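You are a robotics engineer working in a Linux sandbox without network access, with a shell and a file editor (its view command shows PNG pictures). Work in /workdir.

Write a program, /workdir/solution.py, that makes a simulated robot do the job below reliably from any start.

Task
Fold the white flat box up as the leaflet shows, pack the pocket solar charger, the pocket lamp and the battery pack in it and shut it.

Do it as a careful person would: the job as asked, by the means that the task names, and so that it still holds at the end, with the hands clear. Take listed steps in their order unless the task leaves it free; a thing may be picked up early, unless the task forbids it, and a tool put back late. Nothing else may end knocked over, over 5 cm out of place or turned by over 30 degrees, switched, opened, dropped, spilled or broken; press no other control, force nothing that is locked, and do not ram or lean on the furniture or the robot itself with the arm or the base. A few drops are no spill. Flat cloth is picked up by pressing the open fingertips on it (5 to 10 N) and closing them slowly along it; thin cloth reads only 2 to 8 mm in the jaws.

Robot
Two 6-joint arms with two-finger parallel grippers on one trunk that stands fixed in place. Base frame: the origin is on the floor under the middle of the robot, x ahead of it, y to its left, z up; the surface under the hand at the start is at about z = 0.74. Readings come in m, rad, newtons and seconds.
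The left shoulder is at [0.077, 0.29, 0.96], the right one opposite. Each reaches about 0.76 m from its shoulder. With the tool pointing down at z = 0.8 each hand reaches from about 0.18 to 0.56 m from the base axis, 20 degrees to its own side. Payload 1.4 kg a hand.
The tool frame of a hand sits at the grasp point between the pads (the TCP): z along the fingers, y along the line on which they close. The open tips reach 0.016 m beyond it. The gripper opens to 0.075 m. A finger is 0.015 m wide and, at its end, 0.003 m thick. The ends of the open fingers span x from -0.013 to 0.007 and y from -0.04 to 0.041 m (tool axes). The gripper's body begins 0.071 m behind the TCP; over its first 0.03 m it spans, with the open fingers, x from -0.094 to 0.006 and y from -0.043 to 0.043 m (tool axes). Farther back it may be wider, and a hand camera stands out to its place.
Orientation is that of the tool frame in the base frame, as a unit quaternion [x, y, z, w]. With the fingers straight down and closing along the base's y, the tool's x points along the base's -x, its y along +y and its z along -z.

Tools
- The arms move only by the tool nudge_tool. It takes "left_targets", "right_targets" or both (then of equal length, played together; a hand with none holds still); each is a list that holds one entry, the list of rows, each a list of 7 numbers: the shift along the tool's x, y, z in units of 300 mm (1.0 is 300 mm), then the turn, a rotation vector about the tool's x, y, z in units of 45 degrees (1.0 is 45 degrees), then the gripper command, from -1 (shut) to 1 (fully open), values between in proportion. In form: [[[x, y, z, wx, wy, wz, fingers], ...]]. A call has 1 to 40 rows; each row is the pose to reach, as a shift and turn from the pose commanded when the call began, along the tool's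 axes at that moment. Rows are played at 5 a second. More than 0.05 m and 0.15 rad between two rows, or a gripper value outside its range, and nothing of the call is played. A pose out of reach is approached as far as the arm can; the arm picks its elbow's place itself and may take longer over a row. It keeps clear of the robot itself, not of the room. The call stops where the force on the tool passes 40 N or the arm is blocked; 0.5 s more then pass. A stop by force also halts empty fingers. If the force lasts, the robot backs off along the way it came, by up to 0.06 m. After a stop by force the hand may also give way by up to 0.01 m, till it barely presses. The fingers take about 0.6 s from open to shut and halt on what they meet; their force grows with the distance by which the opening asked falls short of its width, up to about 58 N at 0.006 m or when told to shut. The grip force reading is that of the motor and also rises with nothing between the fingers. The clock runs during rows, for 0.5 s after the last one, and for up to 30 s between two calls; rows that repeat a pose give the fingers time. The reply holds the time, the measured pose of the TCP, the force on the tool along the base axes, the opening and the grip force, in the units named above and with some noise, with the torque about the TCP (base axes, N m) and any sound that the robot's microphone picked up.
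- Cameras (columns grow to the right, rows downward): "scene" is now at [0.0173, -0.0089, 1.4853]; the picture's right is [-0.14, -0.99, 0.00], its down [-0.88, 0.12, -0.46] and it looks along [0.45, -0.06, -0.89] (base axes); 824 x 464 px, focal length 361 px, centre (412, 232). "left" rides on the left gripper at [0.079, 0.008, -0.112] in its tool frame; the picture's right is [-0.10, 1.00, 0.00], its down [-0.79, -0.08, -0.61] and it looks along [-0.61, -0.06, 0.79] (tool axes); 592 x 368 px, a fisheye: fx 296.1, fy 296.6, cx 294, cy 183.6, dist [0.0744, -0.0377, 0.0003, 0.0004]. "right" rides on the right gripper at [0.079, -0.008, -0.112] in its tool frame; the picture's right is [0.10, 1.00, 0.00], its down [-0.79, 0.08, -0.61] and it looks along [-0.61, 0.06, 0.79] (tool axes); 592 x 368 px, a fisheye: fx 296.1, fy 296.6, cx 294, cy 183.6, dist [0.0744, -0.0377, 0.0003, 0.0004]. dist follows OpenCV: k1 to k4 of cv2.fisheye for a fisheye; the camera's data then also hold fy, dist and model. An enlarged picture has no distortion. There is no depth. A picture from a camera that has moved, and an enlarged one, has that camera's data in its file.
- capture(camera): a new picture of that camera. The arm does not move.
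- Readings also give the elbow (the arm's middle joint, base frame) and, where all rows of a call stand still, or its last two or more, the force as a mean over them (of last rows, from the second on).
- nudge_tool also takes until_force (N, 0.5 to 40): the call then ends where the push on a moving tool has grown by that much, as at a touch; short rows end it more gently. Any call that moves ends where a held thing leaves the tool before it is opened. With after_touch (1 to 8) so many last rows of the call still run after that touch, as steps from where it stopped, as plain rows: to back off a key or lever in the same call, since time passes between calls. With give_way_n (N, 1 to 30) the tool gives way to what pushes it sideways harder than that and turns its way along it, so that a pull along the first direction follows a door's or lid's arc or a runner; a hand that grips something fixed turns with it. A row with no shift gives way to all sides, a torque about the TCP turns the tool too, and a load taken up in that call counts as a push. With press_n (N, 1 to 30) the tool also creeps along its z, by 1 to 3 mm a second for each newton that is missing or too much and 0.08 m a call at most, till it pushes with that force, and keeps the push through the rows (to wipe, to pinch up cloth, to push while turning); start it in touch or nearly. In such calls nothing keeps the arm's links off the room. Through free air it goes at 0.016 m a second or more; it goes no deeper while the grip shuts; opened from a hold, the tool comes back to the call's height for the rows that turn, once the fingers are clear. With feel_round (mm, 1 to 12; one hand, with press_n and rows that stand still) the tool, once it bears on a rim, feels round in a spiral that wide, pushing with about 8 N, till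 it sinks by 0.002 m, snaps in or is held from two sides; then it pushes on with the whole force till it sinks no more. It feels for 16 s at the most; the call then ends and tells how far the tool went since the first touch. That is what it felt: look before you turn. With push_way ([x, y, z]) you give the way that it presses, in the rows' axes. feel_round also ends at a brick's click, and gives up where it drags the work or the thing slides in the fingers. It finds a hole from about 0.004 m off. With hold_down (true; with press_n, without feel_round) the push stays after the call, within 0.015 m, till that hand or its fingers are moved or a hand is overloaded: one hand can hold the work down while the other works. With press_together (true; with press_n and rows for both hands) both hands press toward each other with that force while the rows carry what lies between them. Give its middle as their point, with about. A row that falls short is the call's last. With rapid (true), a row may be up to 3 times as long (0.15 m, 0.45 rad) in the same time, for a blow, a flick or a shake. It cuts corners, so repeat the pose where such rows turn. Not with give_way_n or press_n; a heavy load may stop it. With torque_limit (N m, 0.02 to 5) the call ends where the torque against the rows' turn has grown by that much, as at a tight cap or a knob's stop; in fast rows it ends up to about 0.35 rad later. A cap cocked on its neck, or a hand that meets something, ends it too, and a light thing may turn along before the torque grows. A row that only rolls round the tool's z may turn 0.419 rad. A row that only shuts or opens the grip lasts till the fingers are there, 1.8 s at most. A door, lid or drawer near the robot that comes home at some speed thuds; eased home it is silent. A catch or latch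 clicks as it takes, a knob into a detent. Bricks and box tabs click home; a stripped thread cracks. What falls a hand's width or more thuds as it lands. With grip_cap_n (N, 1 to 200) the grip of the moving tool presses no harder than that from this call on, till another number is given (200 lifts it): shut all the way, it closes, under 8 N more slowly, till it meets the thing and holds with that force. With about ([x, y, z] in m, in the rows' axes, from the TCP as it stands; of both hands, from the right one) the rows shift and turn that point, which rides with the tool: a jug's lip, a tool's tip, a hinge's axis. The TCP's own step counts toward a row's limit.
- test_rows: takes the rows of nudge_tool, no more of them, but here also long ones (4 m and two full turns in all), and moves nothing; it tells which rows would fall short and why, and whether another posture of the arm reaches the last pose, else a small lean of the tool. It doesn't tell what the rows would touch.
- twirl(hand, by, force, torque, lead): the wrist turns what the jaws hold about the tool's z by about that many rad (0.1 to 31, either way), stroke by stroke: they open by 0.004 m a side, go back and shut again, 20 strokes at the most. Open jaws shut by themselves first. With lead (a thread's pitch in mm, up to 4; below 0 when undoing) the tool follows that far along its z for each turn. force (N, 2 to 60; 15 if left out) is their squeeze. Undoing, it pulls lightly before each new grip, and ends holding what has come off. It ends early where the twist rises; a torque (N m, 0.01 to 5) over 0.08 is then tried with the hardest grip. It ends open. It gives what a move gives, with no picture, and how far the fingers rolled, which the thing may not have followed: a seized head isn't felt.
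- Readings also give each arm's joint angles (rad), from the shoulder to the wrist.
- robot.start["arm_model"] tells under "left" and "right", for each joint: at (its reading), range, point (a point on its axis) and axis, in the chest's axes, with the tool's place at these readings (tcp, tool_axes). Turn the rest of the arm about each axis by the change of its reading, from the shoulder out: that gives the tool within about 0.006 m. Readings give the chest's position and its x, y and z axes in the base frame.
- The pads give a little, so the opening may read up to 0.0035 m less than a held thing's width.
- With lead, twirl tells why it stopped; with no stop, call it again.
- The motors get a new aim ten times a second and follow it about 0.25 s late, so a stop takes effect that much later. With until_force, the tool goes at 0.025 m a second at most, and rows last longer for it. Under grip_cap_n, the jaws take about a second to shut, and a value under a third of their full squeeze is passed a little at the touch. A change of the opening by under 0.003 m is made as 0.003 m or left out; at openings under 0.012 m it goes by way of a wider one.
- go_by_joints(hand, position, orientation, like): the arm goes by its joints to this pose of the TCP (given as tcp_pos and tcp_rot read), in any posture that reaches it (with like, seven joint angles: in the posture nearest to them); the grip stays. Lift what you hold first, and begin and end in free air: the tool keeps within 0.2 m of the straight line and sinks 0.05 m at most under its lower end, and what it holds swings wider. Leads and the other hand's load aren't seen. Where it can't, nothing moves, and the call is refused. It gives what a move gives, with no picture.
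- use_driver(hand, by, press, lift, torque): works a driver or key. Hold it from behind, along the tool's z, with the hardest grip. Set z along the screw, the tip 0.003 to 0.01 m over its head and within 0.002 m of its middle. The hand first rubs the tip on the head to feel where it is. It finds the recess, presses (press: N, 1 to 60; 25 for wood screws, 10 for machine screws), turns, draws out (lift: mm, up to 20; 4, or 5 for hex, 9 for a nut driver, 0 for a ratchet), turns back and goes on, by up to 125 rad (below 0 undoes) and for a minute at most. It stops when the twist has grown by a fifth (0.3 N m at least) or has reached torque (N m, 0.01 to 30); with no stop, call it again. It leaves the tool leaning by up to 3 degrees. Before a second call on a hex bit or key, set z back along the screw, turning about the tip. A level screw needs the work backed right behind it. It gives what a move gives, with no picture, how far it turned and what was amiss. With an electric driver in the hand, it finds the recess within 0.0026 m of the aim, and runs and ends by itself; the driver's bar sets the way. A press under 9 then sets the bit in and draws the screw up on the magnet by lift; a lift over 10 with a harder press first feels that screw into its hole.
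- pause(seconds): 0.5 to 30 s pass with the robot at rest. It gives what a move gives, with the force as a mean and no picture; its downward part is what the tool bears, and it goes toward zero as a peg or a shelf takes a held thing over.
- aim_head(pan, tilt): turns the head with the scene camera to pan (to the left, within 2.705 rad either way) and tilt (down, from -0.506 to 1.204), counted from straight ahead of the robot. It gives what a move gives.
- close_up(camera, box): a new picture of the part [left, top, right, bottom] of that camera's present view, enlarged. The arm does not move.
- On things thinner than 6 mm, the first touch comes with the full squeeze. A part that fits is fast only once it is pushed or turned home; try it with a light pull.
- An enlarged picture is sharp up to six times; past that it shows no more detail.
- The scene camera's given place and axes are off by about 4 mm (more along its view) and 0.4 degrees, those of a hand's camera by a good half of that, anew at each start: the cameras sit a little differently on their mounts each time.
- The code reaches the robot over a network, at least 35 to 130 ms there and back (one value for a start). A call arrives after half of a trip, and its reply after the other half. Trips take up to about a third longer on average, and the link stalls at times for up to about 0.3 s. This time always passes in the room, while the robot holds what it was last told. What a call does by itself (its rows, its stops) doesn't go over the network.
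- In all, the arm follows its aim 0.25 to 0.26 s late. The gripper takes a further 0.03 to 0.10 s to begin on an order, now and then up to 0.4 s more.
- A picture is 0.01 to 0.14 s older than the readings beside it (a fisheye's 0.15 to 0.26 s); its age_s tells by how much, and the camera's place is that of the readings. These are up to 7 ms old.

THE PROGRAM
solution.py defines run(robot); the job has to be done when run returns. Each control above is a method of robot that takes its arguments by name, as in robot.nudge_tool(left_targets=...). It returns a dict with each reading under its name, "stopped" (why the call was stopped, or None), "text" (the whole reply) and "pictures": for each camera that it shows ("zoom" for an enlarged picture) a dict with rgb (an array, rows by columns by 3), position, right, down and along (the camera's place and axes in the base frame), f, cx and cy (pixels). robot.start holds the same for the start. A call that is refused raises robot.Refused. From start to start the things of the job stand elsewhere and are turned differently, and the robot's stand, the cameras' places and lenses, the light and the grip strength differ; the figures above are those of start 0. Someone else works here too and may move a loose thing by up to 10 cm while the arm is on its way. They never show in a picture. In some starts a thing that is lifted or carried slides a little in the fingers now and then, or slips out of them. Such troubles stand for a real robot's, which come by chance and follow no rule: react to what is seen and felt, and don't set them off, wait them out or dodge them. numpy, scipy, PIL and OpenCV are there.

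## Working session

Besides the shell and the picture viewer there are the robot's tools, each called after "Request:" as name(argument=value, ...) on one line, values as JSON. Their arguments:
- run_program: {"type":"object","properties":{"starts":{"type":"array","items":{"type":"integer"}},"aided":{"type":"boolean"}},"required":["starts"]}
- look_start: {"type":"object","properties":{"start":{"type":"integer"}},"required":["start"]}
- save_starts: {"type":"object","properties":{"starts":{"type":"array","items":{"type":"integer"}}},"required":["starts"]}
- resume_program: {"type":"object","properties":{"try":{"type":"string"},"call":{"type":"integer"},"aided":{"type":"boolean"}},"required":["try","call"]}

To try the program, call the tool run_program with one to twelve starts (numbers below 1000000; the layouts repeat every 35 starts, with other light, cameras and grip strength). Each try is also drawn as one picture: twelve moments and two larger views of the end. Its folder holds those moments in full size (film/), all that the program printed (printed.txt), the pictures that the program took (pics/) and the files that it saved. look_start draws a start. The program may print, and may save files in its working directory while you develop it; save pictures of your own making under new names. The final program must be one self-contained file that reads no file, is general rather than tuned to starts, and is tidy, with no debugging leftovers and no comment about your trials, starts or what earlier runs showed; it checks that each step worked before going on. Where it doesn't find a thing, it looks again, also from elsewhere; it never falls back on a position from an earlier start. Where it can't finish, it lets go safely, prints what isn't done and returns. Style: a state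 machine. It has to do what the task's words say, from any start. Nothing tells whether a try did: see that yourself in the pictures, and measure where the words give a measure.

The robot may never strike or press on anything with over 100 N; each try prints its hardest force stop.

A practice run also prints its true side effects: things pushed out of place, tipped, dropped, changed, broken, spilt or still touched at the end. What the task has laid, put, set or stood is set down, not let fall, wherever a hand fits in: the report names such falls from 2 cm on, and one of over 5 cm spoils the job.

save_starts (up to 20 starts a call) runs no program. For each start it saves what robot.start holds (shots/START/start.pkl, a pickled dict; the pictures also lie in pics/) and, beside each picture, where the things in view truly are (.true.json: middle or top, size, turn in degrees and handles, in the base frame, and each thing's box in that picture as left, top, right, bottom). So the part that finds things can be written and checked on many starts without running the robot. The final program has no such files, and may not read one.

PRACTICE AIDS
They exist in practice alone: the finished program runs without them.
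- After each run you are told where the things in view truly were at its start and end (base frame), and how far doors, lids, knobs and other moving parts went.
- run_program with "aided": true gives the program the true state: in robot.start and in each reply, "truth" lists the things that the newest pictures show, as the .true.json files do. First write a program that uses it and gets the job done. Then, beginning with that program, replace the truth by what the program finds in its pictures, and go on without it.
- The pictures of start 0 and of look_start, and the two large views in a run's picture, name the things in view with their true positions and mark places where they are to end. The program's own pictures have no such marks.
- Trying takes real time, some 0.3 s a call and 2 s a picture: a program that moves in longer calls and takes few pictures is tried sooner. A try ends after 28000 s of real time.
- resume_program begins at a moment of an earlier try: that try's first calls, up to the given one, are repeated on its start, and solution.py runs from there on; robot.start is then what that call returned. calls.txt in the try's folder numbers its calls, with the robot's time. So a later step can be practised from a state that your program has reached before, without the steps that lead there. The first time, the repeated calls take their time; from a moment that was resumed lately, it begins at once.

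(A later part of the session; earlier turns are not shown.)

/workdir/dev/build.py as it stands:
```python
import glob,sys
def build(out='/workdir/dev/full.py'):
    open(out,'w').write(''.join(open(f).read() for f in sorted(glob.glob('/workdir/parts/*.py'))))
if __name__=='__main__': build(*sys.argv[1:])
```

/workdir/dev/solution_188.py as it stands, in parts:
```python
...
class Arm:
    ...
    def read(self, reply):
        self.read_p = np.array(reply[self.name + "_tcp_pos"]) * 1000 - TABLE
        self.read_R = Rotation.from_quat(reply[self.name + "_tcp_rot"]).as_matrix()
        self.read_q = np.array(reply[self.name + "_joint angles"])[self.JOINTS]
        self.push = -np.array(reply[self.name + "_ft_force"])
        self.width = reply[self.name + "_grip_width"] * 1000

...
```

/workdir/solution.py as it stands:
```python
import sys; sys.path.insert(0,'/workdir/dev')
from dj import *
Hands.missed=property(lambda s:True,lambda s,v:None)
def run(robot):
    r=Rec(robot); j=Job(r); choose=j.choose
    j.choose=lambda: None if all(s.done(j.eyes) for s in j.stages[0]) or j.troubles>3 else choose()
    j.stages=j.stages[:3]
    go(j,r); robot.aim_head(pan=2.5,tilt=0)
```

Request:
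run_program(starts=[253,288,237,226,249,234], aided=true)

```text
start 253: the program ran to its end; ended at 308 s after 160 calls; force stops 0; side effects: none; picture: runs/189_start253/film.png
truly, at the start (base frame, m): white flat box middle [0.376, -0.032, 0.741], turned -157.0 degrees; pocket solar charger middle [0.495, 0.146, 0.748], turned 69.0 degrees; white flat box inside top [0.376, -0.033, 0.743], turned -157.0 degrees; pocket lamp middle [0.345, 0.189, 0.749], turned 14.0 degrees; battery pack middle [0.622, 0.161, 0.749], turned -71.0 degrees; white flat box right back ear middle [0.298, -0.151, 0.741], turned to 0.0 degrees (shut 90.0, open 0.0); white flat box right side middle [0.266, -0.079, 0.741], turned to 0.0 degrees (shut 90.0, open 0.0); white flat box back wall middle [0.407, -0.105, 0.741], turned to -0.0 degrees (shut 90.0, open 0.0); white flat box right lid wing middle [0.338, -0.218, 0.741], turned to 0.0 degrees (shut 90.0, open 0.0); white flat box inner wall middle [0.324, 0.088, 0.741], turned to -0.0 degrees (shut 90.0, open 0.0); white flat box right front ear middle [0.234, -0.004, 0.741], turned to -0.0 degrees (shut 90.0, open 0.0); white flat box lid middle [0.437, -0.173, 0.741], turned to -0.0 degrees (shut 90.0, open 0.0); white flat box front wall middle [0.344, 0.041, 0.741], turned to -0.0 degrees (shut 90.0, open 0.0); white flat box wall top middle [0.334, 0.065, 0.741], turned to -0.0 degrees (shut 90.0, open 0.0); white flat box left front ear middle [0.453, 0.09, 0.741], turned to -0.0 degrees (shut 90.0, open 0.0); white flat box lid flap middle [0.464, -0.237, 0.741], turned to 0.0 degrees (shut 90.0, open 0.0)
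truly, at the end (base frame, m): white flat box middle [0.402, -0.037, 0.742], turned -106.0 degrees; pocket solar charger middle [0.498, 0.149, 0.748], turned 63.0 degrees; white flat box inside top [0.404, -0.037, 0.743], turned -106.0 degrees; pocket lamp middle [0.345, 0.189, 0.749], turned 14.0 degrees; battery pack middle [0.618, 0.193, 0.749], turned -90.0 degrees; red plug middle [0.277, -0.732, 0.746], turned 0.0 degrees; green plug middle [0.307, -0.797, 0.746], turned 0.0 degrees; white flat box right front ear middle [0.295, -0.114, 0.763], turned to -11.2 degrees (shut 90.0, open 0.0); white flat box right side middle [0.374, -0.131, 0.764], turned to 84.2 degrees (shut 90.0, open 0.0); box leaflet middle [0.642, -0.437, 0.873], turned -90.0 degrees; white flat box right back ear middle [0.448, -0.158, 0.763], turned to -11.1 degrees (shut 90.0, open 0.0); white flat box left front ear middle [0.353, 0.086, 0.763], turned to -9.6 degrees (shut 90.0, open 0.0); white flat box right lid wing middle [0.521, -0.184, 0.742], turned to 1.0 degrees (shut 90.0, open 0.0)
truly, parts that move: white flat box right back ear turns from 90 (shut) to 0 (open) degrees: 0 at the start, -27.2 to 1.1 on the way, -11.1 at the end; white flat box right side turns from 90 (shut) to 0 (open) degrees: 0 at the start, -0.9 to 145.9 on the way, 84.2 at the end; white flat box back wall turns from 90 (shut) to 0 (open) degrees: -0 at the start, -3.9 to 0.1 on the way, -0 at the end; white flat box right lid wing turns from 90 (shut) to 0 (open) degrees: 0 at the start, 0 to 1 on the way, 1 at the end; white flat box inner wall turns from 90 (shut) to 0 (open) degrees: -0 at the start, -0 to -0 on the way, 0 at the end; white flat box right front ear turns from 90 (shut) to 0 (open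) degrees: -0 at the start, -27.3 to 0.1 on the way, -11.2 at the end; white flat box lid turns from 90 (shut) to 0 (open) degrees: -0 at the start, -0.1 to 1.6 on the way, -0 at the end; white flat box front wall turns from 90 (shut) to 0 (open) degrees: -0 at the start, -0 to 1.1 on the way, 0.1 at the end
Sl42:b(620,200) Hr(457,-68,173) #94 While in 'haul': the right jaws read 34.9 mm.
Hr(410,-42,-15) rs/r14 [rs83 rfe-12 rbe-10] ls/l15 [ls85 lfe-9 lbe-9] Not done: turn in the right ears; turn in the left ears; roll the front wall over and lock it.
t305

start 288: the program ran to its end; ended at 276 s after 149 calls; force stops 0; side effects: none; picture: runs/189_start288/film.png
truly, at the start (base frame, m): white flat box middle [0.376, -0.032, 0.741], turned -157.0 degrees; pocket solar charger middle [0.495, 0.146, 0.748], turned 69.0 degrees; white flat box inside top [0.376, -0.033, 0.743], turned -157.0 degrees; pocket lamp middle [0.345, 0.189, 0.749], turned 14.0 degrees; battery pack middle [0.622, 0.161, 0.749], turned -71.0 degrees; white flat box right back ear middle [0.298, -0.151, 0.741], turned to 0.0 degrees (shut 90.0, open 0.0); white flat box right side middle [0.266, -0.079, 0.741], turned to 0.0 degrees (shut 90.0, open 0.0); white flat box back wall middle [0.407, -0.105, 0.741], turned to -0.0 degrees (shut 90.0, open 0.0); white flat box right lid wing middle [0.338, -0.218, 0.741], turned to 0.0 degrees (shut 90.0, open 0.0); white flat box lid middle [0.437, -0.173, 0.741], turned to -0.0 degrees (shut 90.0, open 0.0); white flat box right front ear middle [0.234, -0.004, 0.741], turned to -0.0 degrees (shut 90.0, open 0.0); white flat box front wall middle [0.344, 0.041, 0.741], turned to -0.0 degrees (shut 90.0, open 0.0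); white flat box inner wall middle [0.324, 0.088, 0.741], turned to -0.0 degrees (shut 90.0, open 0.0); white flat box wall top middle [0.334, 0.065, 0.741], turned to -0.0 degrees (shut 90.0, open 0.0); white flat box lid flap middle [0.464, -0.237, 0.741], turned to 0.0 degrees (shut 90.0, open 0.0); white flat box left front ear middle [0.453, 0.09, 0.741], turned to -0.0 degrees (shut 90.0, open 0.0)
truly, at the end (base frame, m): white flat box middle [0.452, -0.08, 0.742], turned 86.0 degrees; pocket solar charger middle [0.495, 0.146, 0.748], turned 69.0 degrees; white flat box inside top [0.45, -0.08, 0.743], turned 86.0 degrees; pocket lamp middle [0.345, 0.189, 0.749], turned 14.0 degrees; battery pack middle [0.619, 0.164, 0.749], turned -71.0 degrees; red plug middle [0.277, -0.732, 0.746], turned 0.0 degrees; white flat box left lid wing middle [0.288, -0.177, 0.742], turned to 0.6 degrees (shut 90.0, open 0.0); white flat box left back ear middle [0.366, -0.177, 0.763], turned to -7.8 degrees (shut 90.0, open 0.0); white flat box left side middle [0.444, -0.179, 0.764], turned to 83.4 degrees (shut 90.0, open 0.0); green plug middle [0.307, -0.797, 0.746], turned 0.0 degrees; box leaflet middle [0.642, -0.437, 0.873], turned -90.0 degrees; white flat box left front ear middle [0.525, -0.189, 0.763], turned to -7.7 degrees (shut 90.0, open 0.0); white flat box lid middle [0.299, -0.069, 0.742], turned to 0.1 degrees (shut 90.0, open 0.0)
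truly, parts that move: white flat box right back ear turns from 90 (shut) to 0 (open) degrees: 0 at the start, -21.1 to 0 on the way, -7 at the end; white flat box right side turns from 90 (shut) to 0 (open) degrees: 0 at the start, -1.5 to 143.7 on the way, 82.9 at the end; white flat box back wall turns from 90 (shut) to 0 (open) degrees: -0 at the start, -4.1 to 0.1 on the way, -0 at the end; white flat box right lid wing turns from 90 (shut) to 0 (open) degrees: 0 at the start, 0 to 0.1 on the way, 0.1 at the end; white flat box lid turns from 90 (shut) to 0 (open) degrees: -0 at the start, -0 to 1.8 on the way, 0.1 at the end; white flat box right front ear turns from 90 (shut) to 0 (open) degrees: -0 at the start, -21.1 to -0 on the way, -7 at the end; white flat box front wall turns from 90 (shut) to 0 (open) degrees: -0 at the start, -0 to 1.2 on the way, 0.1 at the end; white flat box inner wall turns from 90 (shut) to 0 (open) degrees: -0 at the start, -0 to 0.1 on the way, 0.1 at the end
Sl42:b(620,200) #82 While in 'shift': the battery pack has slipped from the fingers.
Hr(460,-72,174) rs/l16 [rs82 rfe-8 rbe-6] ls/r19 [ls84 lfe-7 lbe-7] Not done: turn in the right ears; turn in the left ears; roll the front wall over and lock it.
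t273

start 237: the program ran to its end; ended at 350 s after 180 calls; force stops 0; side effects: none; picture: runs/189_start237/film.png
truly, at the start (base frame, m): white flat box middle [0.454, -0.091, 0.741], turned -95.0 degrees; pocket solar charger middle [0.341, 0.11, 0.748], turned -2.0 degrees; white flat box inside top [0.456, -0.091, 0.743], turned -95.0 degrees; pocket lamp middle [0.433, 0.169, 0.749], turned -133.0 degrees; battery pack middle [0.623, 0.157, 0.749], turned -117.0 degrees; white flat box inner wall middle [0.324, -0.08, 0.741], turned to -0.0 degrees (shut 90.0, open 0.0); white flat box wall top middle [0.349, -0.082, 0.741], turned to -0.0 degrees (shut 90.0, open 0.0); white flat box front wall middle [0.375, -0.084, 0.741], turned to -0.0 degrees (shut 90.0, open 0.0); white flat box right front ear middle [0.363, -0.203, 0.741], turned to -0.0 degrees (shut 90.0, open 0.0); white flat box left front ear middle [0.383, 0.034, 0.741], turned to -0.0 degrees (shut 90.0, open 0.0); white flat box right side middle [0.444, -0.21, 0.741], turned to 0.0 degrees (shut 90.0, open 0.0); white flat box left side middle [0.464, 0.028, 0.741], turned to 0.0 degrees (shut 90.0, open 0.0); white flat box back wall middle [0.533, -0.098, 0.741], turned to -0.0 degrees (shut 90.0, open 0.0); white flat box right back ear middle [0.523, -0.216, 0.741], turned to 0.0 degrees (shut 90.0, open 0.0); white flat box left back ear middle [0.543, 0.021, 0.741], turned to 0.0 degrees (shut 90.0, open 0.0); white flat box lid middle [0.607, -0.104, 0.741], turned to -0.0 degrees (shut 90.0, open 0.0)
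truly, at the end (base frame, m): white flat box middle [0.395, -0.043, 0.742], turned -97.0 degrees; pocket solar charger middle [0.309, -0.421, 0.748], turned 151.0 degrees; white flat box inside top [0.396, -0.044, 0.743], turned -97.0 degrees; pocket lamp middle [0.483, 0.159, 0.749], turned -133.0 degrees; battery pack middle [0.623, 0.157, 0.749], turned -117.0 degrees; yellow plug middle [0.387, -0.727, 0.746], turned 0.0 degrees; white flat box right front ear middle [0.301, -0.137, 0.763], turned to -12.6 degrees (shut 90.0, open 0.0); white flat box right side middle [0.382, -0.141, 0.764], turned to 84.5 degrees (shut 90.0, open 0.0); box leaflet middle [0.655, -0.45, 0.873], turned -81.0 degrees; white flat box right back ear middle [0.459, -0.157, 0.763], turned to -12.7 degrees (shut 90.0, open 0.0); white flat box left front ear middle [0.328, 0.071, 0.763], turned to -12.1 degrees (shut 90.0, open 0.0)
truly, parts that move: white flat box inner wall turns from 90 (shut) to 0 (open) degrees: -0 at the start, -0 to -0 on the way, 0 at the end; white flat box wall top turns from 90 (shut) to 0 (open) degrees: -0 at the start, -0 to 0.2 on the way, 0.2 at the end; white flat box front wall turns from 90 (shut) to 0 (open) degrees: -0 at the start, -0 to 1.4 on the way, 0.1 at the end; white flat box right front ear turns from 90 (shut) to 0 (open) degrees: -0 at the start, -29.1 to 0.1 on the way, -12.6 at the end; white flat box left front ear turns from 90 (shut) to 0 (open) degrees: -0 at the start, -28.2 to 1.1 on the way, -12.1 at the end; white flat box right side turns from 90 (shut) to 0 (open) degrees: 0 at the start, -0.2 to 147 on the way, 84.5 at the end; white flat box left side turns from 90 (shut) to 0 (open) degrees: 0 at the start, -0.4 to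 146.8 on the way, 85.1 at the end; white flat box back wall turns from 90 (shut) to 0 (open) degrees: -0 at the start, -3.8 to 0.1 on the way, -0 at the end
Hl(386,-88,5) rs/r7 [rs85 rfe-13 rbe-12] Sr15:s(300,-420) Hl(400,-42,-13) #134 While in 'haul': the left jaws read 35.7 mm.
Hl(400,-34,-4) ls/l10 [ls84 lfe-12 lbe-13] Not done: turn in the right ears; turn in the left ears; roll the front wall over and lock it.
t346

start 226: the program ran to its end; ended at 298 s after 154 calls; force stops 0; side effects: none; picture: runs/189_start226/film.png
truly, at the start (base frame, m): white flat box middle [0.44, -0.086, 0.741], turned 150.0 degrees; pocket solar charger middle [0.249, 0.091, 0.748], turned -83.0 degrees; white flat box inside top [0.439, -0.088, 0.743], turned 150.0 degrees; pocket lamp middle [0.355, 0.171, 0.749], turned -170.0 degrees; battery pack middle [0.469, 0.128, 0.749], turned -107.0 degrees; white flat box right back ear middle [0.297, -0.096, 0.741], turned to 0.0 degrees (shut 90.0, open 0.0); white flat box right lid wing middle [0.269, -0.169, 0.741], turned to 0.0 degrees (shut 90.0, open 0.0); white flat box back wall middle [0.401, -0.155, 0.741], turned to -0.0 degrees (shut 90.0, open 0.0); white flat box right side middle [0.336, -0.028, 0.741], turned to 0.0 degrees (shut 90.0, open 0.0); white flat box lid middle [0.364, -0.22, 0.741], turned to -0.0 degrees (shut 90.0, open 0.0); white flat box lid flap middle [0.33, -0.28, 0.741], turned to 0.0 degrees (shut 90.0, open 0.0); white flat box right front ear middle [0.376, 0.043, 0.741], turned to -0.0 degrees (shut 90.0, open 0.0); white flat box front wall middle [0.479, -0.017, 0.741], turned to -0.0 degrees (shut 90.0, open 0.0); white flat box left lid wing middle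 [0.457, -0.275, 0.741], turned to 0.0 degrees (shut 90.0, open 0.0); white flat box left back ear middle [0.504, -0.213, 0.741], turned to 0.0 degrees (shut 90.0, open 0.0); white flat box wall top middle [0.491, 0.005, 0.741], turned to -0.0 degrees (shut 90.0, open 0.0)
truly, at the end (base frame, m): white flat box middle [0.451, -0.09, 0.741], turned 81.0 degrees; pocket solar charger middle [0.268, -0.418, 0.748], turned -180.0 degrees; white flat box inside top [0.449, -0.089, 0.743], turned 81.0 degrees; pocket lamp middle [0.355, 0.171, 0.749], turned -170.0 degrees; battery pack middle [0.469, 0.128, 0.749], turned -107.0 degrees; yellow plug middle [0.287, -0.727, 0.746], turned 0.0 degrees; red plug middle [0.227, -0.732, 0.746], turned 0.0 degrees; box leaflet middle [0.593, -0.47, 0.873], turned -88.0 degrees; white flat box left back ear middle [0.357, -0.179, 0.763], turned to -10.1 degrees (shut 90.0, open 0.0); white flat box left lid wing middle [0.28, -0.172, 0.742], turned to 0.5 degrees (shut 90.0, open 0.0); white flat box left side middle [0.435, -0.187, 0.764], turned to 84.4 degrees (shut 90.0, open 0.0); green plug middle [0.257, -0.797, 0.746], turned 0.0 degrees; blue plug middle [0.317, -0.792, 0.746], turned 0.0 degrees; white flat box left front ear middle [0.515, -0.205, 0.763], turned to -10.1 degrees (shut 90.0, open 0.0); white flat box lid middle [0.3, -0.065, 0.742], turned to -0.0 degrees (shut 90.0, open 0.0)
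truly, parts that move: white flat box right back ear turns from 90 (shut) to 0 (open) degrees: 0 at the start, -23.5 to 3.2 on the way, -8.6 at the end; white flat box right lid wing turns from 90 (shut) to 0 (open) degrees: 0 at the start, 0 to 0.1 on the way, 0.1 at the end; white flat box back wall turns from 90 (shut) to 0 (open) degrees: -0 at the start, -3.9 to 0.1 on the way, 0 at the end; white flat box right side turns from 90 (shut) to 0 (open) degrees: 0 at the start, -1.6 to 144.6 on the way, 83.4 at the end; white flat box lid turns from 90 (shut) to 0 (open) degrees: -0 at the start, -0 to 1.8 on the way, -0 at the end; white flat box lid flap turns from 90 (shut) to 0 (open) degrees: 0 at the start, 0 to 0 on the way, 0 at the end; white flat box right front ear turns from 90 (shut) to 0 (open) degrees: -0 at the start, -23.5 to -0 on the way, -8.4 at the end; white flat box front wall turns from 90 (shut) to 0 (open) degrees: -0 at the start, -0 to 1.1 on the way, 0.1 at the end
Sr15:s(260,-420) Hr(451,-86,171) rs/l18 [rs82 rfe-9 rbe-8] ls/r4 [ls85 lfe-10 lbe-10] Not done: turn in the right ears; turn in the left ears; roll the front wall over and lock it.
t294

start 249: the program ran to its end; ended at 331 s after 186 calls; force stops 0; side effects: none; picture: runs/189_start249/film.png
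truly, at the start (base frame, m): white flat box middle [0.452, -0.299, 0.741], turned 149.0 degrees; pocket solar charger middle [0.345, 0.033, 0.748], turned -172.0 degrees; white flat box inside top [0.451, -0.301, 0.743], turned 149.0 degrees; pocket lamp middle [0.5, -0.009, 0.749], turned -72.0 degrees; battery pack middle [0.69, -0.032, 0.749], turned 150.0 degrees; white flat box right back ear middle [0.31, -0.306, 0.741], turned to 0.0 degrees (shut 90.0, open 0.0); white flat box right side middle [0.35, -0.239, 0.741], turned to 0.0 degrees (shut 90.0, open 0.0); white flat box right lid wing middle [0.28, -0.378, 0.741], turned to 0.0 degrees (shut 90.0, open 0.0); white flat box right front ear middle [0.391, -0.168, 0.741], turned to -0.0 degrees (shut 90.0, open 0.0); white flat box back wall middle [0.412, -0.368, 0.741], turned to -0.0 degrees (shut 90.0, open 0.0); white flat box lid middle [0.374, -0.431, 0.741], turned to -0.0 degrees (shut 90.0, open 0.0); white flat box front wall middle [0.493, -0.231, 0.741], turned to -0.0 degrees (shut 90.0, open 0.0); white flat box lid flap middle [0.338, -0.491, 0.741], turned to 0.0 degrees (shut 90.0, open 0.0); white flat box wall top middle [0.506, -0.209, 0.741], turned to -0.0 degrees (shut 90.0, open 0.0); white flat box inner wall middle [0.519, -0.187, 0.741], turned to -0.0 degrees (shut 90.0, open 0.0); white flat box left back ear middle [0.514, -0.428, 0.741], turned to 0.0 degrees (shut 90.0, open 0.0)
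truly, at the end (base frame, m): white flat box middle [0.413, -0.187, 0.742], turned -110.0 degrees; pocket solar charger middle [0.345, 0.033, 0.748], turned -172.0 degrees; white flat box inside top [0.415, -0.188, 0.743], turned -110.0 degrees; pocket lamp middle [0.5, -0.009, 0.749], turned -72.0 degrees; battery pack middle [0.575, -0.54, 0.749], turned 46.0 degrees; white flat box right front ear middle [0.302, -0.255, 0.764], turned to -5.1 degrees (shut 90.0, open 0.0); white flat box right side middle [0.379, -0.281, 0.764], turned to 82.8 degrees (shut 90.0, open 0.0); white flat box right back ear middle [0.452, -0.31, 0.763], turned to -5.1 degrees (shut 90.0, open 0.0); white flat box right lid wing middle [0.523, -0.343, 0.742], turned to 0.3 degrees (shut 90.0, open 0.0); white flat box front wall middle [0.339, -0.16, 0.742], turned to 0.1 degrees (shut 90.0, open 0.0); white flat box wall top middle [0.315, -0.151, 0.742], turned to 0.1 degrees (shut 90.0, open 0.0); white flat box inner wall middle [0.291, -0.142, 0.742], turned to 0.0 degrees (shut 90.0, open 0.0); white flat box back wall middle [0.488, -0.215, 0.742], turned to -0.0 degrees (shut 90.0, open 0.0); white flat box lid middle [0.557, -0.24, 0.742], turned to 0.0 degrees (shut 90.0, open 0.0)
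truly, parts that move: white flat box right back ear turns from 90 (shut) to 0 (open) degrees: 0 at the start, -17.8 to 1.7 on the way, -5.1 at the end; white flat box right side turns from 90 (shut) to 0 (open) degrees: 0 at the start, 0 to 142.5 on the way, 82.8 at the end; white flat box right lid wing turns from 90 (shut) to 0 (open) degrees: 0 at the start, 0 to 0.3 on the way, 0.3 at the end; white flat box right front ear turns from 90 (shut) to 0 (open) degrees: -0 at the start, -17.8 to 1 on the way, -5.1 at the end; white flat box back wall turns from 90 (shut) to 0 (open) degrees: -0 at the start, -4.8 to 0.1 on the way, -0 at the end; white flat box lid turns from 90 (shut) to 0 (open) degrees: -0 at the start, -0.3 to 3.2 on the way, 0 at the end; white flat box front wall turns from 90 (shut) to 0 (open) degrees: -0 at the start, -0.1 to 1.3 on the way, 0.1 at the end; white flat box lid flap turns from 90 (shut) to 0 (open) degrees: 0 at the start, 0 to 0 on the way, 0 at the end
Sr53:b(560,-540) Hr(436,-244,-161) ls/r11 [ls82 lfe-2 lbe0] Hr(406,-227,-52) Hr(410,-189,-22) rs/r15 [rs84 rfe-5 rbe-5] Not done: turn in the right ears; turn in the left ears; roll the front wall over and lock it.
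t328

start 234: the program ran to its end; ended at 343 s after 187 calls; force stops 0; side effects: none; picture: runs/189_start234/film.png
truly, at the start (base frame, m): white flat box middle [0.406, -0.22, 0.741], turned -61.0 degrees; pocket solar charger middle [0.33, 0.025, 0.748], turned 148.0 degrees; white flat box inside top [0.407, -0.219, 0.743], turned -61.0 degrees; pocket lamp middle [0.441, 0.027, 0.749], turned 23.0 degrees; battery pack middle [0.584, 0.058, 0.749], turned 152.0 degrees; white flat box wall top middle [0.314, -0.272, 0.741], turned to -0.0 degrees (shut 90.0, open 0.0); white flat box inner wall middle [0.292, -0.284, 0.741], turned to -0.0 degrees (shut 90.0, open 0.0); white flat box front wall middle [0.337, -0.259, 0.741], turned to -0.0 degrees (shut 90.0, open 0.0); white flat box left front ear middle [0.276, -0.157, 0.741], turned to -0.0 degrees (shut 90.0, open 0.0); white flat box right front ear middle [0.393, -0.364, 0.741], turned to -0.0 degrees (shut 90.0, open 0.0); white flat box left side middle [0.347, -0.116, 0.741], turned to 0.0 degrees (shut 90.0, open 0.0); white flat box right side middle [0.464, -0.324, 0.741], turned to 0.0 degrees (shut 90.0, open 0.0); white flat box back wall middle [0.475, -0.181, 0.741], turned to -0.0 degrees (shut 90.0, open 0.0); white flat box left back ear middle [0.416, -0.078, 0.741], turned to 0.0 degrees (shut 90.0, open 0.0); white flat box right back ear middle [0.533, -0.285, 0.741], turned to 0.0 degrees (shut 90.0, open 0.0); white flat box lid middle [0.54, -0.145, 0.741], turned to -0.0 degrees (shut 90.0, open 0.0)
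truly, at the end (base frame, m): white flat box middle [0.405, -0.028, 0.742], turned -131.0 degrees; pocket solar charger middle [0.335, -0.52, 0.748], turned 91.0 degrees; white flat box inside top [0.406, -0.029, 0.743], turned -131.0 degrees; pocket lamp middle [0.433, -0.519, 0.749], turned 90.0 degrees; battery pack middle [0.492, -0.443, 0.749], turned 90.0 degrees; white flat box right lid wing middle [0.453, -0.211, 0.742], turned to 0.5 degrees (shut 90.0, open 0.0); white flat box right back ear middle [0.397, -0.157, 0.763], turned to -11.3 degrees (shut 90.0, open 0.0); white flat box right side middle [0.34, -0.103, 0.764], turned to 84.2 degrees (shut 90.0, open 0.0); red plug middle [0.327, -0.832, 0.746], turned 0.0 degrees; white flat box left front ear middle [0.41, 0.104, 0.763], turned to -8.0 degrees (shut 90.0, open 0.0); yellow plug middle [0.387, -0.827, 0.746], turned 0.0 degrees
truly, parts that move: white flat box wall top turns from 90 (shut) to 0 (open) degrees: -0 at the start, -0 to 0.2 on the way, 0.2 at the end; white flat box inner wall turns from 90 (shut) to 0 (open) degrees: -0 at the start, -0 to 0.1 on the way, 0.1 at the end; white flat box front wall turns from 90 (shut) to 0 (open) degrees: -0 at the start, -0 to 1.2 on the way, 0.1 at the end; white flat box left front ear turns from 90 (shut) to 0 (open) degrees: -0 at the start, -22.4 to 1.1 on the way, -8 at the end; white flat box right front ear turns from 90 (shut) to 0 (open) degrees: -0 at the start, -27.9 to -0 on the way, -11.3 at the end; white flat box left side turns from 90 (shut) to 0 (open) degrees: 0 at the start, -0.1 to 144.2 on the way, 83.5 at the end; white flat box right side turns from 90 (shut) to 0 (open) degrees: 0 at the start, -0.2 to 146.6 on the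 way, 84.2 at the end; white flat box back wall turns from 90 (shut) to 0 (open) degrees: -0 at the start, -4 to 0.2 on the way, -0 at the end
Sr46:b(500,-440) rs/r3 [rs84 rfe-12 rbe-12] Sr0:s(340,-520) Sr0:l(440,-520) Hr(422,-25,-39) ls/l12 [ls85 lfe-7 lbe-8] Not done: turn in the right ears; turn in the left ears; roll the front wall over and lock it.
t340
```

```bash
cd /workdir; cp dev/solution_188.py solution.py; cd runs; python3 - <<'E'
import re,glob
rows=[]
for f in sorted(glob.glob('189_*/trace.txt')):
    L=open(f).read().split('\n')
    for i,l in enumerate(L):
        m=re.match(r'  0 #\d+ ([lr])\((-?\d+) (-?\d+) (-?\d+)\) F\S+ \S+ \S+ w(40|39)\.\d',l)
        if m and abs(abs(int(m.group(3)))-127)<12 and abs(int(m.group(2))-74)<16:
            o=[]
            for k in L[i:i+10]:
                mm=re.match(r'  (\d) #\d+ ([lr])\((-?\d+) (-?\d+) (-?\d+)\) F\((\S+) (\S+) (\S+)\) w(\S+)(.*)',k)
                if not mm: break
                b=re.search(r'box\((-?\d+) (-?\d+)',mm.group(10))
                o.append('%s:%d,%s,F%s%s'%(mm.group(1),abs(int(mm.group(4))),mm.group(5),mm.group(8),'b'+b.group(2) if b else ''))
                w=float(mm.group(9))
                if mm.group(1)=='9': break
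            rows.append((w<36.8,f[9:12],m.group(1),' '.join(o),w))
for r in sorted(rows): print(*r)
E
sed -n 8,22p 189_start288/trace.txt | cut -c1-150
```

```text
False 226 l 0:127,18,F0 3:128,3,F-3 4:114,3,F-3b3 9:114,0,F-8b4 38.6
False 226 r 0:127,18,F-0 3:127,5,F-7 4:117,4,F-9 5:108,5,F-8b-10 9:107,1,F-9b-12 38.6
False 226 r 0:128,17,F-1 3:128,3,F-6 4:121,2,F-5 5:108,3,F-4b9 9:107,-0,F-6b10 38.6
False 234 l 0:126,15,F-0 3:126,4,F-3 4:121,5,F-2 5:115,6,F-2b-3 6:108,5,F-2b-9 9:109,0,F-4b-11 38.4
False 234 r 0:128,19,F1 3:128,5,F-6 4:121,5,F-2 5:119,5,F-1 6:115,5,F-2 7:108,6,F-4b8 9:109,2,F-6b9 38.4
False 237 l 0:127,17,F-2 3:127,3,F-6 4:116,3,F-3b-3 5:112,3,F-5b-6 9:106,-1,F-9b-13 38.4
False 237 l 0:127,19,F-0 3:127,4,F-4 4:117,4,F-3 5:106,7,F-1b-12 9:106,-0,F-8b-13 38.4
False 237 l 0:129,14,F0 3:130,3,F-2 4:113,4,F-2b-6 9:113,-1,F-6b-6 38.4
False 237 r 0:127,16,F0 3:126,4,F-6 4:111,5,F-2b7 9:109,0,F-9b10 38.4
False 249 r 0:126,17,F1 3:128,4,F-5 4:119,4,F-2 5:115,4,F-2 6:114,4,F-3 9:109,1,F-8b-7 38.5
False 249 r 0:128,13,F0 3:127,0,F-5 4:116,-0,F-3 5:116,0,F-2 6:103,2,F-1b13 9:105,-3,F-4b13 38.5
False 249 r 0:128,15,F0 3:128,1,F-4 4:123,1,F-4 5:123,1,F-3 6:123,1,F-4 7:105,2,F-2b10 9:108,-3,F-7b10 38.5
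False 249 r 0:128,16,F0 3:128,3,F-4 4:119,4,F-0 5:115,4,F-2b-3 9:111,-0,F-7b-7 38.5
False 253 l 0:127,19,F-1 3:127,4,F-3 4:114,3,F-5b-4 9:113,0,F-7b-6 38.4
False 253 r 0:128,16,F-0 3:130,1,F-3 4:110,2,F-1b10 9:107,-3,F-3b15 38.4
False 253 r 0:128,18,F-1 3:129,4,F-8 4:119,3,F-5 5:109,4,F-5b10 9:109,0,F-5b11 38.4
False 288 l 0:127,19,F0 3:127,3,F-3 4:123,2,F-6 5:123,2,F-2 6:106,4,F-1b10 9:108,-1,F-6b11 38.5
False 288 r 0:128,16,F-0 3:129,1,F-4 4:114,1,F-3b-4 9:111,-2,F-4b-8 38.5
False 288 r 0:128,17,F1 3:131,1,F-4 4:114,3,F-2b6 9:108,-2,F-3b12 38.4
True 237 l 0:127,18,F-0 3:126,3,F-3 4:121,3,F-3 5:103,8,F-1b-12 9:104,2,F-5b-12 35.7
True 253 r 0:129,17,F-0 3:129,2,F-4 4:122,2,F-5 5:104,5,F-0b14 9:106,2,F-5b15 34.9
  seen #70 [380.5 -33.  -66.3]  
cal [(9, array([-0.2,  1.2, -0.3, -2.3, -0.7, -1.3]), array([-6.9, -0.1, -1.8]), '0.93'), (9, array([ 0.2,  0.4,  0.5,  0.4,  0.4, -3.2]), array([10.6
== Sl42:b(620,200) #70 t110 [380.5 -33.  -66.3] 
  0 #74 l(-80 304 44) F(0 1 -1) w59.5  
  confirm battery pack [ 2.  4. -1.]
  0 #76 l(-84 311 47) F(2 2 -0) w59.5  
  1 #77 l(-84 310 10) F(1 -0 -2) w37.4  
   STOP 79 stopped in row 1 (left hand): the held thing left the tool; the commanded pose is now the 
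TROUBLE #82 the battery pack has slipped from the fingers
== recover #82
  agree #86 0.95
  seen #86 [380.5 -32.5 -66.3]  
== Hr(460,-72,174) #86 t134 [380.5 -32.5 -66.3] 
  agree #91 0.95
  0 #91 r(68 -128 17) F(-0 -1 1) w40.2  
```

```bash
cd /workdir; python3 dev/build.py solution.py; awk 'length>120' solution.py | wc -l; python3 -c "import solution; print(solution.run)"; diff dev/solution_188.py solution.py
```

```text
0
<function run at 0x7fd05e9d4680>
495a496,503
> def after_a_miss(hands, _):
>     return hands.missed
> 
> 
> def usually(hands, _):
>     return not hands.missed
> 
> 
557c565,568
<     """One fingertip pushes against the edge of the flat back ear, which puts the other just over the slit beside it."""
---
>     """One fingertip pushes against the edge of the flat back ear, which puts the other just over the slit beside it.
> 
>     Aimed too high the fingertip rides over that edge, and too low it sticks to the table, so retries take turns.
>     """
560a572,575
>     def slide(z, when):
>         return [Beat([outer_finger(-147, z, 8, up(-push)) for push in range(4)], step=4, when=when),
>                 Beat([outer_finger(-131, z, 8, (0, 1.8, -2.5))], step=3, when=when)]
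> 
563,565c578,579
<             Beat([outer_finger(-147, 0, 8, up(-push)) for push in range(4)], step=4),
<             Beat([outer_finger(-131, 0, 8, (0, 1.8, -2.5))], step=3),
<             *[Beat([outer_finger(-131, 0, 8, (0, push, -1.5))] * 2, when=lagging) for push in (1.9, 2.7, 3.8, 5.2)],
---
>             *slide(0, usually), *slide(-3.5, after_a_miss),
>             *[Beat(still(2, force=(0, push, -1.5)), when=lagging) for push in (1.9, 2.7, 3.8, 5.2)],
889c903
<         self.room = None
---
>         self.room, self.missed = None, False
996,997c1010,1014
<             if beat.jaws and not beat.jaws[0] <= arm.width <= beat.jaws[1]:
<                 raise Trouble("the %s jaws read %.1f mm" % (arm.name, arm.width))
---
>             if beat.jaws:
>                 holds = beat.jaws[0] <= arm.width <= beat.jaws[1]
>                 self.missed = not (holds or self.missed)
>                 if not holds:
>                     raise Trouble("the %s jaws read %.1f mm" % (arm.name, arm.width))
```

Request:
run_program(starts=[319,323,324,325,327,328,331,337,339,342,344,348])

```text
start 319: the program ran to its end; ended at 1052 s after 515 calls; force stops 2, the hardest at 40 N; side effects: none; picture: runs/190_start319/film.png
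truly, at the start (base frame, m): white flat box middle [0.452, -0.299, 0.741], turned 149.0 degrees; pocket solar charger middle [0.345, 0.033, 0.748], turned -172.0 degrees; white flat box inside top [0.451, -0.301, 0.743], turned 149.0 degrees; pocket lamp middle [0.5, -0.009, 0.749], turned -72.0 degrees; battery pack middle [0.69, -0.032, 0.749], turned 150.0 degrees; white flat box right back ear middle [0.31, -0.306, 0.741], turned to 0.0 degrees (shut 90.0, open 0.0); white flat box right side middle [0.35, -0.239, 0.741], turned to 0.0 degrees (shut 90.0, open 0.0); white flat box right lid wing middle [0.28, -0.378, 0.741], turned to 0.0 degrees (shut 90.0, open 0.0); white flat box right front ear middle [0.391, -0.168, 0.741], turned to -0.0 degrees (shut 90.0, open 0.0); white flat box back wall middle [0.412, -0.368, 0.741], turned to -0.0 degrees (shut 90.0, open 0.0); white flat box lid middle [0.374, -0.431, 0.741], turned to -0.0 degrees (shut 90.0, open 0.0); white flat box front wall middle [0.493, -0.231, 0.741], turned to -0.0 degrees (shut 90.0, open 0.0); white flat box lid flap middle [0.338, -0.491, 0.741], turned to 0.0 degrees (shut 90.0, open 0.0); white flat box wall top middle [0.506, -0.209, 0.741], turned to -0.0 degrees (shut 90.0, open 0.0); white flat box inner wall middle [0.519, -0.187, 0.741], turned to -0.0 degrees (shut 90.0, open 0.0); white flat box left back ear middle [0.514, -0.428, 0.741], turned to 0.0 degrees (shut 90.0, open 0.0)
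truly, at the end (base frame, m): white flat box middle [0.423, -0.061, 0.741], turned -154.0 degrees; pocket solar charger middle [0.377, -0.089, 0.751], turned -155.0 degrees; white flat box inside top [0.424, -0.063, 0.743], turned -154.0 degrees; pocket lamp middle [0.427, -0.062, 0.752], turned 24.0 degrees; white flat box right back ear middle [0.382, -0.14, 0.764], turned to 90.5 degrees (shut 90.0, open 0.0); white flat box right lid wing middle [0.341, -0.105, 0.769], turned to 87.5 degrees (shut 90.0, open 0.0); white flat box right side middle [0.336, -0.103, 0.764], turned to 89.3 degrees (shut 90.0, open 0.0); white flat box back wall middle [0.448, -0.113, 0.764], turned to 88.2 degrees (shut 90.0, open 0.0)
truly, parts that move: white flat box right back ear turns from 90 (shut) to 0 (open) degrees: 0 at the start, -25.3 to 152.5 on the way, 90.5 at the end; white flat box right side turns from 90 (shut) to 0 (open) degrees: 0 at the start, -0.8 to 145.3 on the way, 89.3 at the end; white flat box right lid wing turns from 90 (shut) to 0 (open) degrees: 0 at the start, 0 to 103.7 on the way, 87.5 at the end; white flat box right front ear turns from 90 (shut) to 0 (open) degrees: -0 at the start, -25.4 to 150.6 on the way, 89.6 at the end; white flat box back wall turns from 90 (shut) to 0 (open) degrees: -0 at the start, -5.8 to 90.6 on the way, 88.2 at the end; white flat box lid turns from 90 (shut) to 0 (open) degrees: -0 at the start, -4.4 to 92.8 on the way, 92.8 at the end; white flat box front wall turns from 90 (shut) to 0 (open) degrees: -0 at the start, -0 to 90.9 on the way, 89.3 at the end; white flat box lid flap turns from 90 (shut) to 0 (open) degrees: 0 at the start, 0 to 138.9 on the way, 86.9 at the end
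The box is folded, packed and shut.

start 323: the program ran to its end; ended at 1133 s after 564 calls; force stops 0; side effects: none; picture: runs/190_start323/film.png
truly, at the start (base frame, m): white flat box middle [0.376, -0.032, 0.741], turned -157.0 degrees; pocket solar charger middle [0.495, 0.146, 0.748], turned 69.0 degrees; white flat box inside top [0.376, -0.033, 0.743], turned -157.0 degrees; pocket lamp middle [0.345, 0.189, 0.749], turned 14.0 degrees; battery pack middle [0.622, 0.161, 0.749], turned -71.0 degrees; white flat box right back ear middle [0.298, -0.151, 0.741], turned to 0.0 degrees (shut 90.0, open 0.0); white flat box right side middle [0.266, -0.079, 0.741], turned to 0.0 degrees (shut 90.0, open 0.0); white flat box back wall middle [0.407, -0.105, 0.741], turned to -0.0 degrees (shut 90.0, open 0.0); white flat box right lid wing middle [0.338, -0.218, 0.741], turned to 0.0 degrees (shut 90.0, open 0.0); white flat box right front ear middle [0.234, -0.004, 0.741], turned to -0.0 degrees (shut 90.0, open 0.0); white flat box lid middle [0.437, -0.173, 0.741], turned to -0.0 degrees (shut 90.0, open 0.0); white flat box inner wall middle [0.324, 0.088, 0.741], turned to -0.0 degrees (shut 90.0, open 0.0); white flat box left front ear middle [0.453, 0.09, 0.741], turned to -0.0 degrees (shut 90.0, open 0.0); white flat box front wall middle [0.344, 0.041, 0.741], turned to -0.0 degrees (shut 90.0, open 0.0); white flat box wall top middle [0.334, 0.065, 0.741], turned to -0.0 degrees (shut 90.0, open 0.0); white flat box lid flap middle [0.464, -0.237, 0.741], turned to 0.0 degrees (shut 90.0, open 0.0)
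truly, at the end (base frame, m): white flat box middle [0.409, 0.066, 0.741], turned -176.0 degrees; pocket solar charger middle [0.359, 0.055, 0.751], turned 4.0 degrees; white flat box inside top [0.409, 0.064, 0.743], turned -176.0 degrees; pocket lamp middle [0.415, 0.062, 0.752], turned 5.0 degrees; battery pack middle [0.465, 0.067, 0.752], turned -176.0 degrees; red plug middle [0.277, -0.732, 0.746], turned 0.0 degrees; green plug middle [0.307, -0.797, 0.746], turned 0.0 degrees; white flat box wall top middle [0.405, 0.119, 0.786], turned to 92.2 degrees (shut 90.0, open 0.0); box leaflet middle [0.642, -0.437, 0.873], turned -90.0 degrees; white flat box front wall middle [0.405, 0.123, 0.764], turned to 89.4 degrees (shut 90.0, open 0.0); white flat box inner wall middle [0.405, 0.116, 0.764], turned to 86.9 degrees (shut 90.0, open 0.0); white flat box lid flap middle [0.406, 0.111, 0.765], turned to 85.1 degrees (shut 90.0, open 0.0); white flat box right side middle [0.313, 0.059, 0.764], turned to 89.6 degrees (shut 90.0, open 0.0); white flat box right lid wing middle [0.317, 0.054, 0.768], turned to 87.6 degrees (shut 90.0, open 0.0)
truly, parts that move: white flat box right back ear turns from 90 (shut) to 0 (open) degrees: 0 at the start, -28.8 to 151.1 on the way, 90 at the end; white flat box right side turns from 90 (shut) to 0 (open) degrees: 0 at the start, -0.2 to 146.9 on the way, 89.6 at the end; white flat box back wall turns from 90 (shut) to 0 (open) degrees: -0 at the start, -3.8 to 90.6 on the way, 87.4 at the end; white flat box right lid wing turns from 90 (shut) to 0 (open) degrees: 0 at the start, 0 to 103.5 on the way, 87.6 at the end; white flat box right front ear turns from 90 (shut) to 0 (open) degrees: -0 at the start, -28.8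 to 151.4 on the way, 89.6 at the end; white flat box lid turns from 90 (shut) to 0 (open) degrees: -0 at the start, -4.6 to 94.5 on the way, 94.5 at the end; white flat box inner wall turns from 90 (shut) to 0 (open) degrees: -0 at the start, -0 to 109.7 on the way, 86.9 at the end; white flat box left front ear turns from 90 (shut) to 0 (open) degrees: -0 at the start, -27.5 to 152 on the way, 89.6 at the end
While in 'haul': the right jaws read 35.6 mm.
While in 'shift': the battery pack has slipped from the fingers.
The box is folded, packed and shut.

start 324: the program ran to its end; ended at 645 s after 382 calls; force stops 0; side effects: none; picture: runs/190_start324/film.png
truly, at the start (base frame, m): white flat box middle [0.536, -0.249, 0.741], turned 138.0 degrees; pocket solar charger middle [0.377, -0.073, 0.748], turned 75.0 degrees; white flat box inside top [0.535, -0.25, 0.743], turned 138.0 degrees; pocket lamp middle [0.569, 0.028, 0.749], turned 121.0 degrees; battery pack middle [0.676, 0.02, 0.749], turned 105.0 degrees; white flat box right back ear middle [0.395, -0.227, 0.741], turned to 0.0 degrees (shut 90.0, open 0.0); white flat box right lid wing middle [0.351, -0.292, 0.741], turned to 0.0 degrees (shut 90.0, open 0.0); white flat box right side middle [0.448, -0.169, 0.741], turned to 0.0 degrees (shut 90.0, open 0.0); white flat box back wall middle [0.483, -0.308, 0.741], turned to -0.0 degrees (shut 90.0, open 0.0); white flat box lid middle [0.433, -0.362, 0.741], turned to -0.0 degrees (shut 90.0, open 0.0); white flat box right front ear middle [0.503, -0.108, 0.741], turned to -0.0 degrees (shut 90.0, open 0.0); white flat box lid flap middle [0.386, -0.414, 0.741], turned to 0.0 degrees (shut 90.0, open 0.0);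 white flat box front wall middle [0.589, -0.19, 0.741], turned to -0.0 degrees (shut 90.0, open 0.0); white flat box wall top middle [0.607, -0.171, 0.741], turned to -0.0 degrees (shut 90.0, open 0.0); white flat box left lid wing middle [0.511, -0.437, 0.741], turned to 0.0 degrees (shut 90.0, open 0.0); white flat box inner wall middle [0.624, -0.152, 0.741], turned to -0.0 degrees (shut 90.0, open 0.0)
truly, at the end (base frame, m): white flat box middle [0.536, -0.249, 0.741], turned 138.0 degrees; pocket solar charger middle [0.377, -0.073, 0.748], turned 75.0 degrees; white flat box inside top [0.535, -0.25, 0.743], turned 138.0 degrees; pocket lamp middle [0.569, 0.028, 0.749], turned 121.0 degrees; battery pack middle [0.676, 0.02, 0.749], turned 105.0 degrees; white flat box lid flap middle [0.386, -0.414, 0.741], turned to 0.0 degrees (shut 90.0, open 0.0); white flat box right lid wing middle [0.351, -0.292, 0.741], turned to 0.0 degrees (shut 90.0, open 0.0); white flat box lid middle [0.433, -0.362, 0.741], turned to -0.0 degrees (shut 90.0, open 0.0); white flat box left lid wing middle [0.511, -0.437, 0.741], turned to 0.0 degrees (shut 90.0, open 0.0); white flat box back wall middle [0.483, -0.308, 0.741], turned to -0.0 degrees (shut 90.0, open 0.0); white flat box right back ear middle [0.395, -0.227, 0.741], turned to 0.0 degrees (shut 90.0, open 0.0); white flat box left back ear middle [0.571, -0.387, 0.741], turned to 0.0 degrees (shut 90.0, open 0.0); white flat box right side middle [0.448, -0.169, 0.741], turned to 0.0 degrees (shut 90.0, open 0.0); white flat box left side middle [0.624, -0.329, 0.741], turned to 0.0 degrees (shut 90.0, open 0.0)
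truly, parts that move: white flat box right back ear turns from 90 (shut) to 0 (open) degrees: 0 at the start, 0 to 0 on the way, 0 at the end; white flat box right lid wing turns from 90 (shut) to 0 (open) degrees: 0 at the start, 0 to 0 on the way, 0 at the end; white flat box right side turns from 90 (shut) to 0 (open) degrees: 0 at the start, 0 to 0 on the way, 0 at the end; white flat box back wall turns from 90 (shut) to 0 (open) degrees: -0 at the start, -0 to -0 on the way, -0 at the end; white flat box lid turns from 90 (shut) to 0 (open) degrees: -0 at the start, -0 to -0 on the way, -0 at the end; white flat box right front ear turns from 90 (shut) to 0 (open) degrees: -0 at the start, -0 to -0 on the way, -0 at the end; white flat box lid flap turns from 90 (shut) to 0 (open) degrees: 0 at the start, 0 to 0 on the way, 0 at the end; white flat box front wall turns from 90 (shut) to 0 (open) degrees: -0 at the start, -0 to -0 on the way, -0 at the end
alibrate': the right hand cannot reach [ 464. -364.   97.].
While in 'calibrate': the right hand cannot reach [ 463. -364.   96.].
While in 'calibrate': the right hand cannot reach [ 463. -364.   96.].
While in 'calibrate': the right hand cannot reach [ 464. -364.   97.].
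While in 'calibrate': the right hand cannot reach [ 463. -364.   95.].
While in 'calibrate': the right hand cannot reach [ 464. -364.   97.].
While in 'calibrate': the right hand cannot reach [ 463. -364.   96.].
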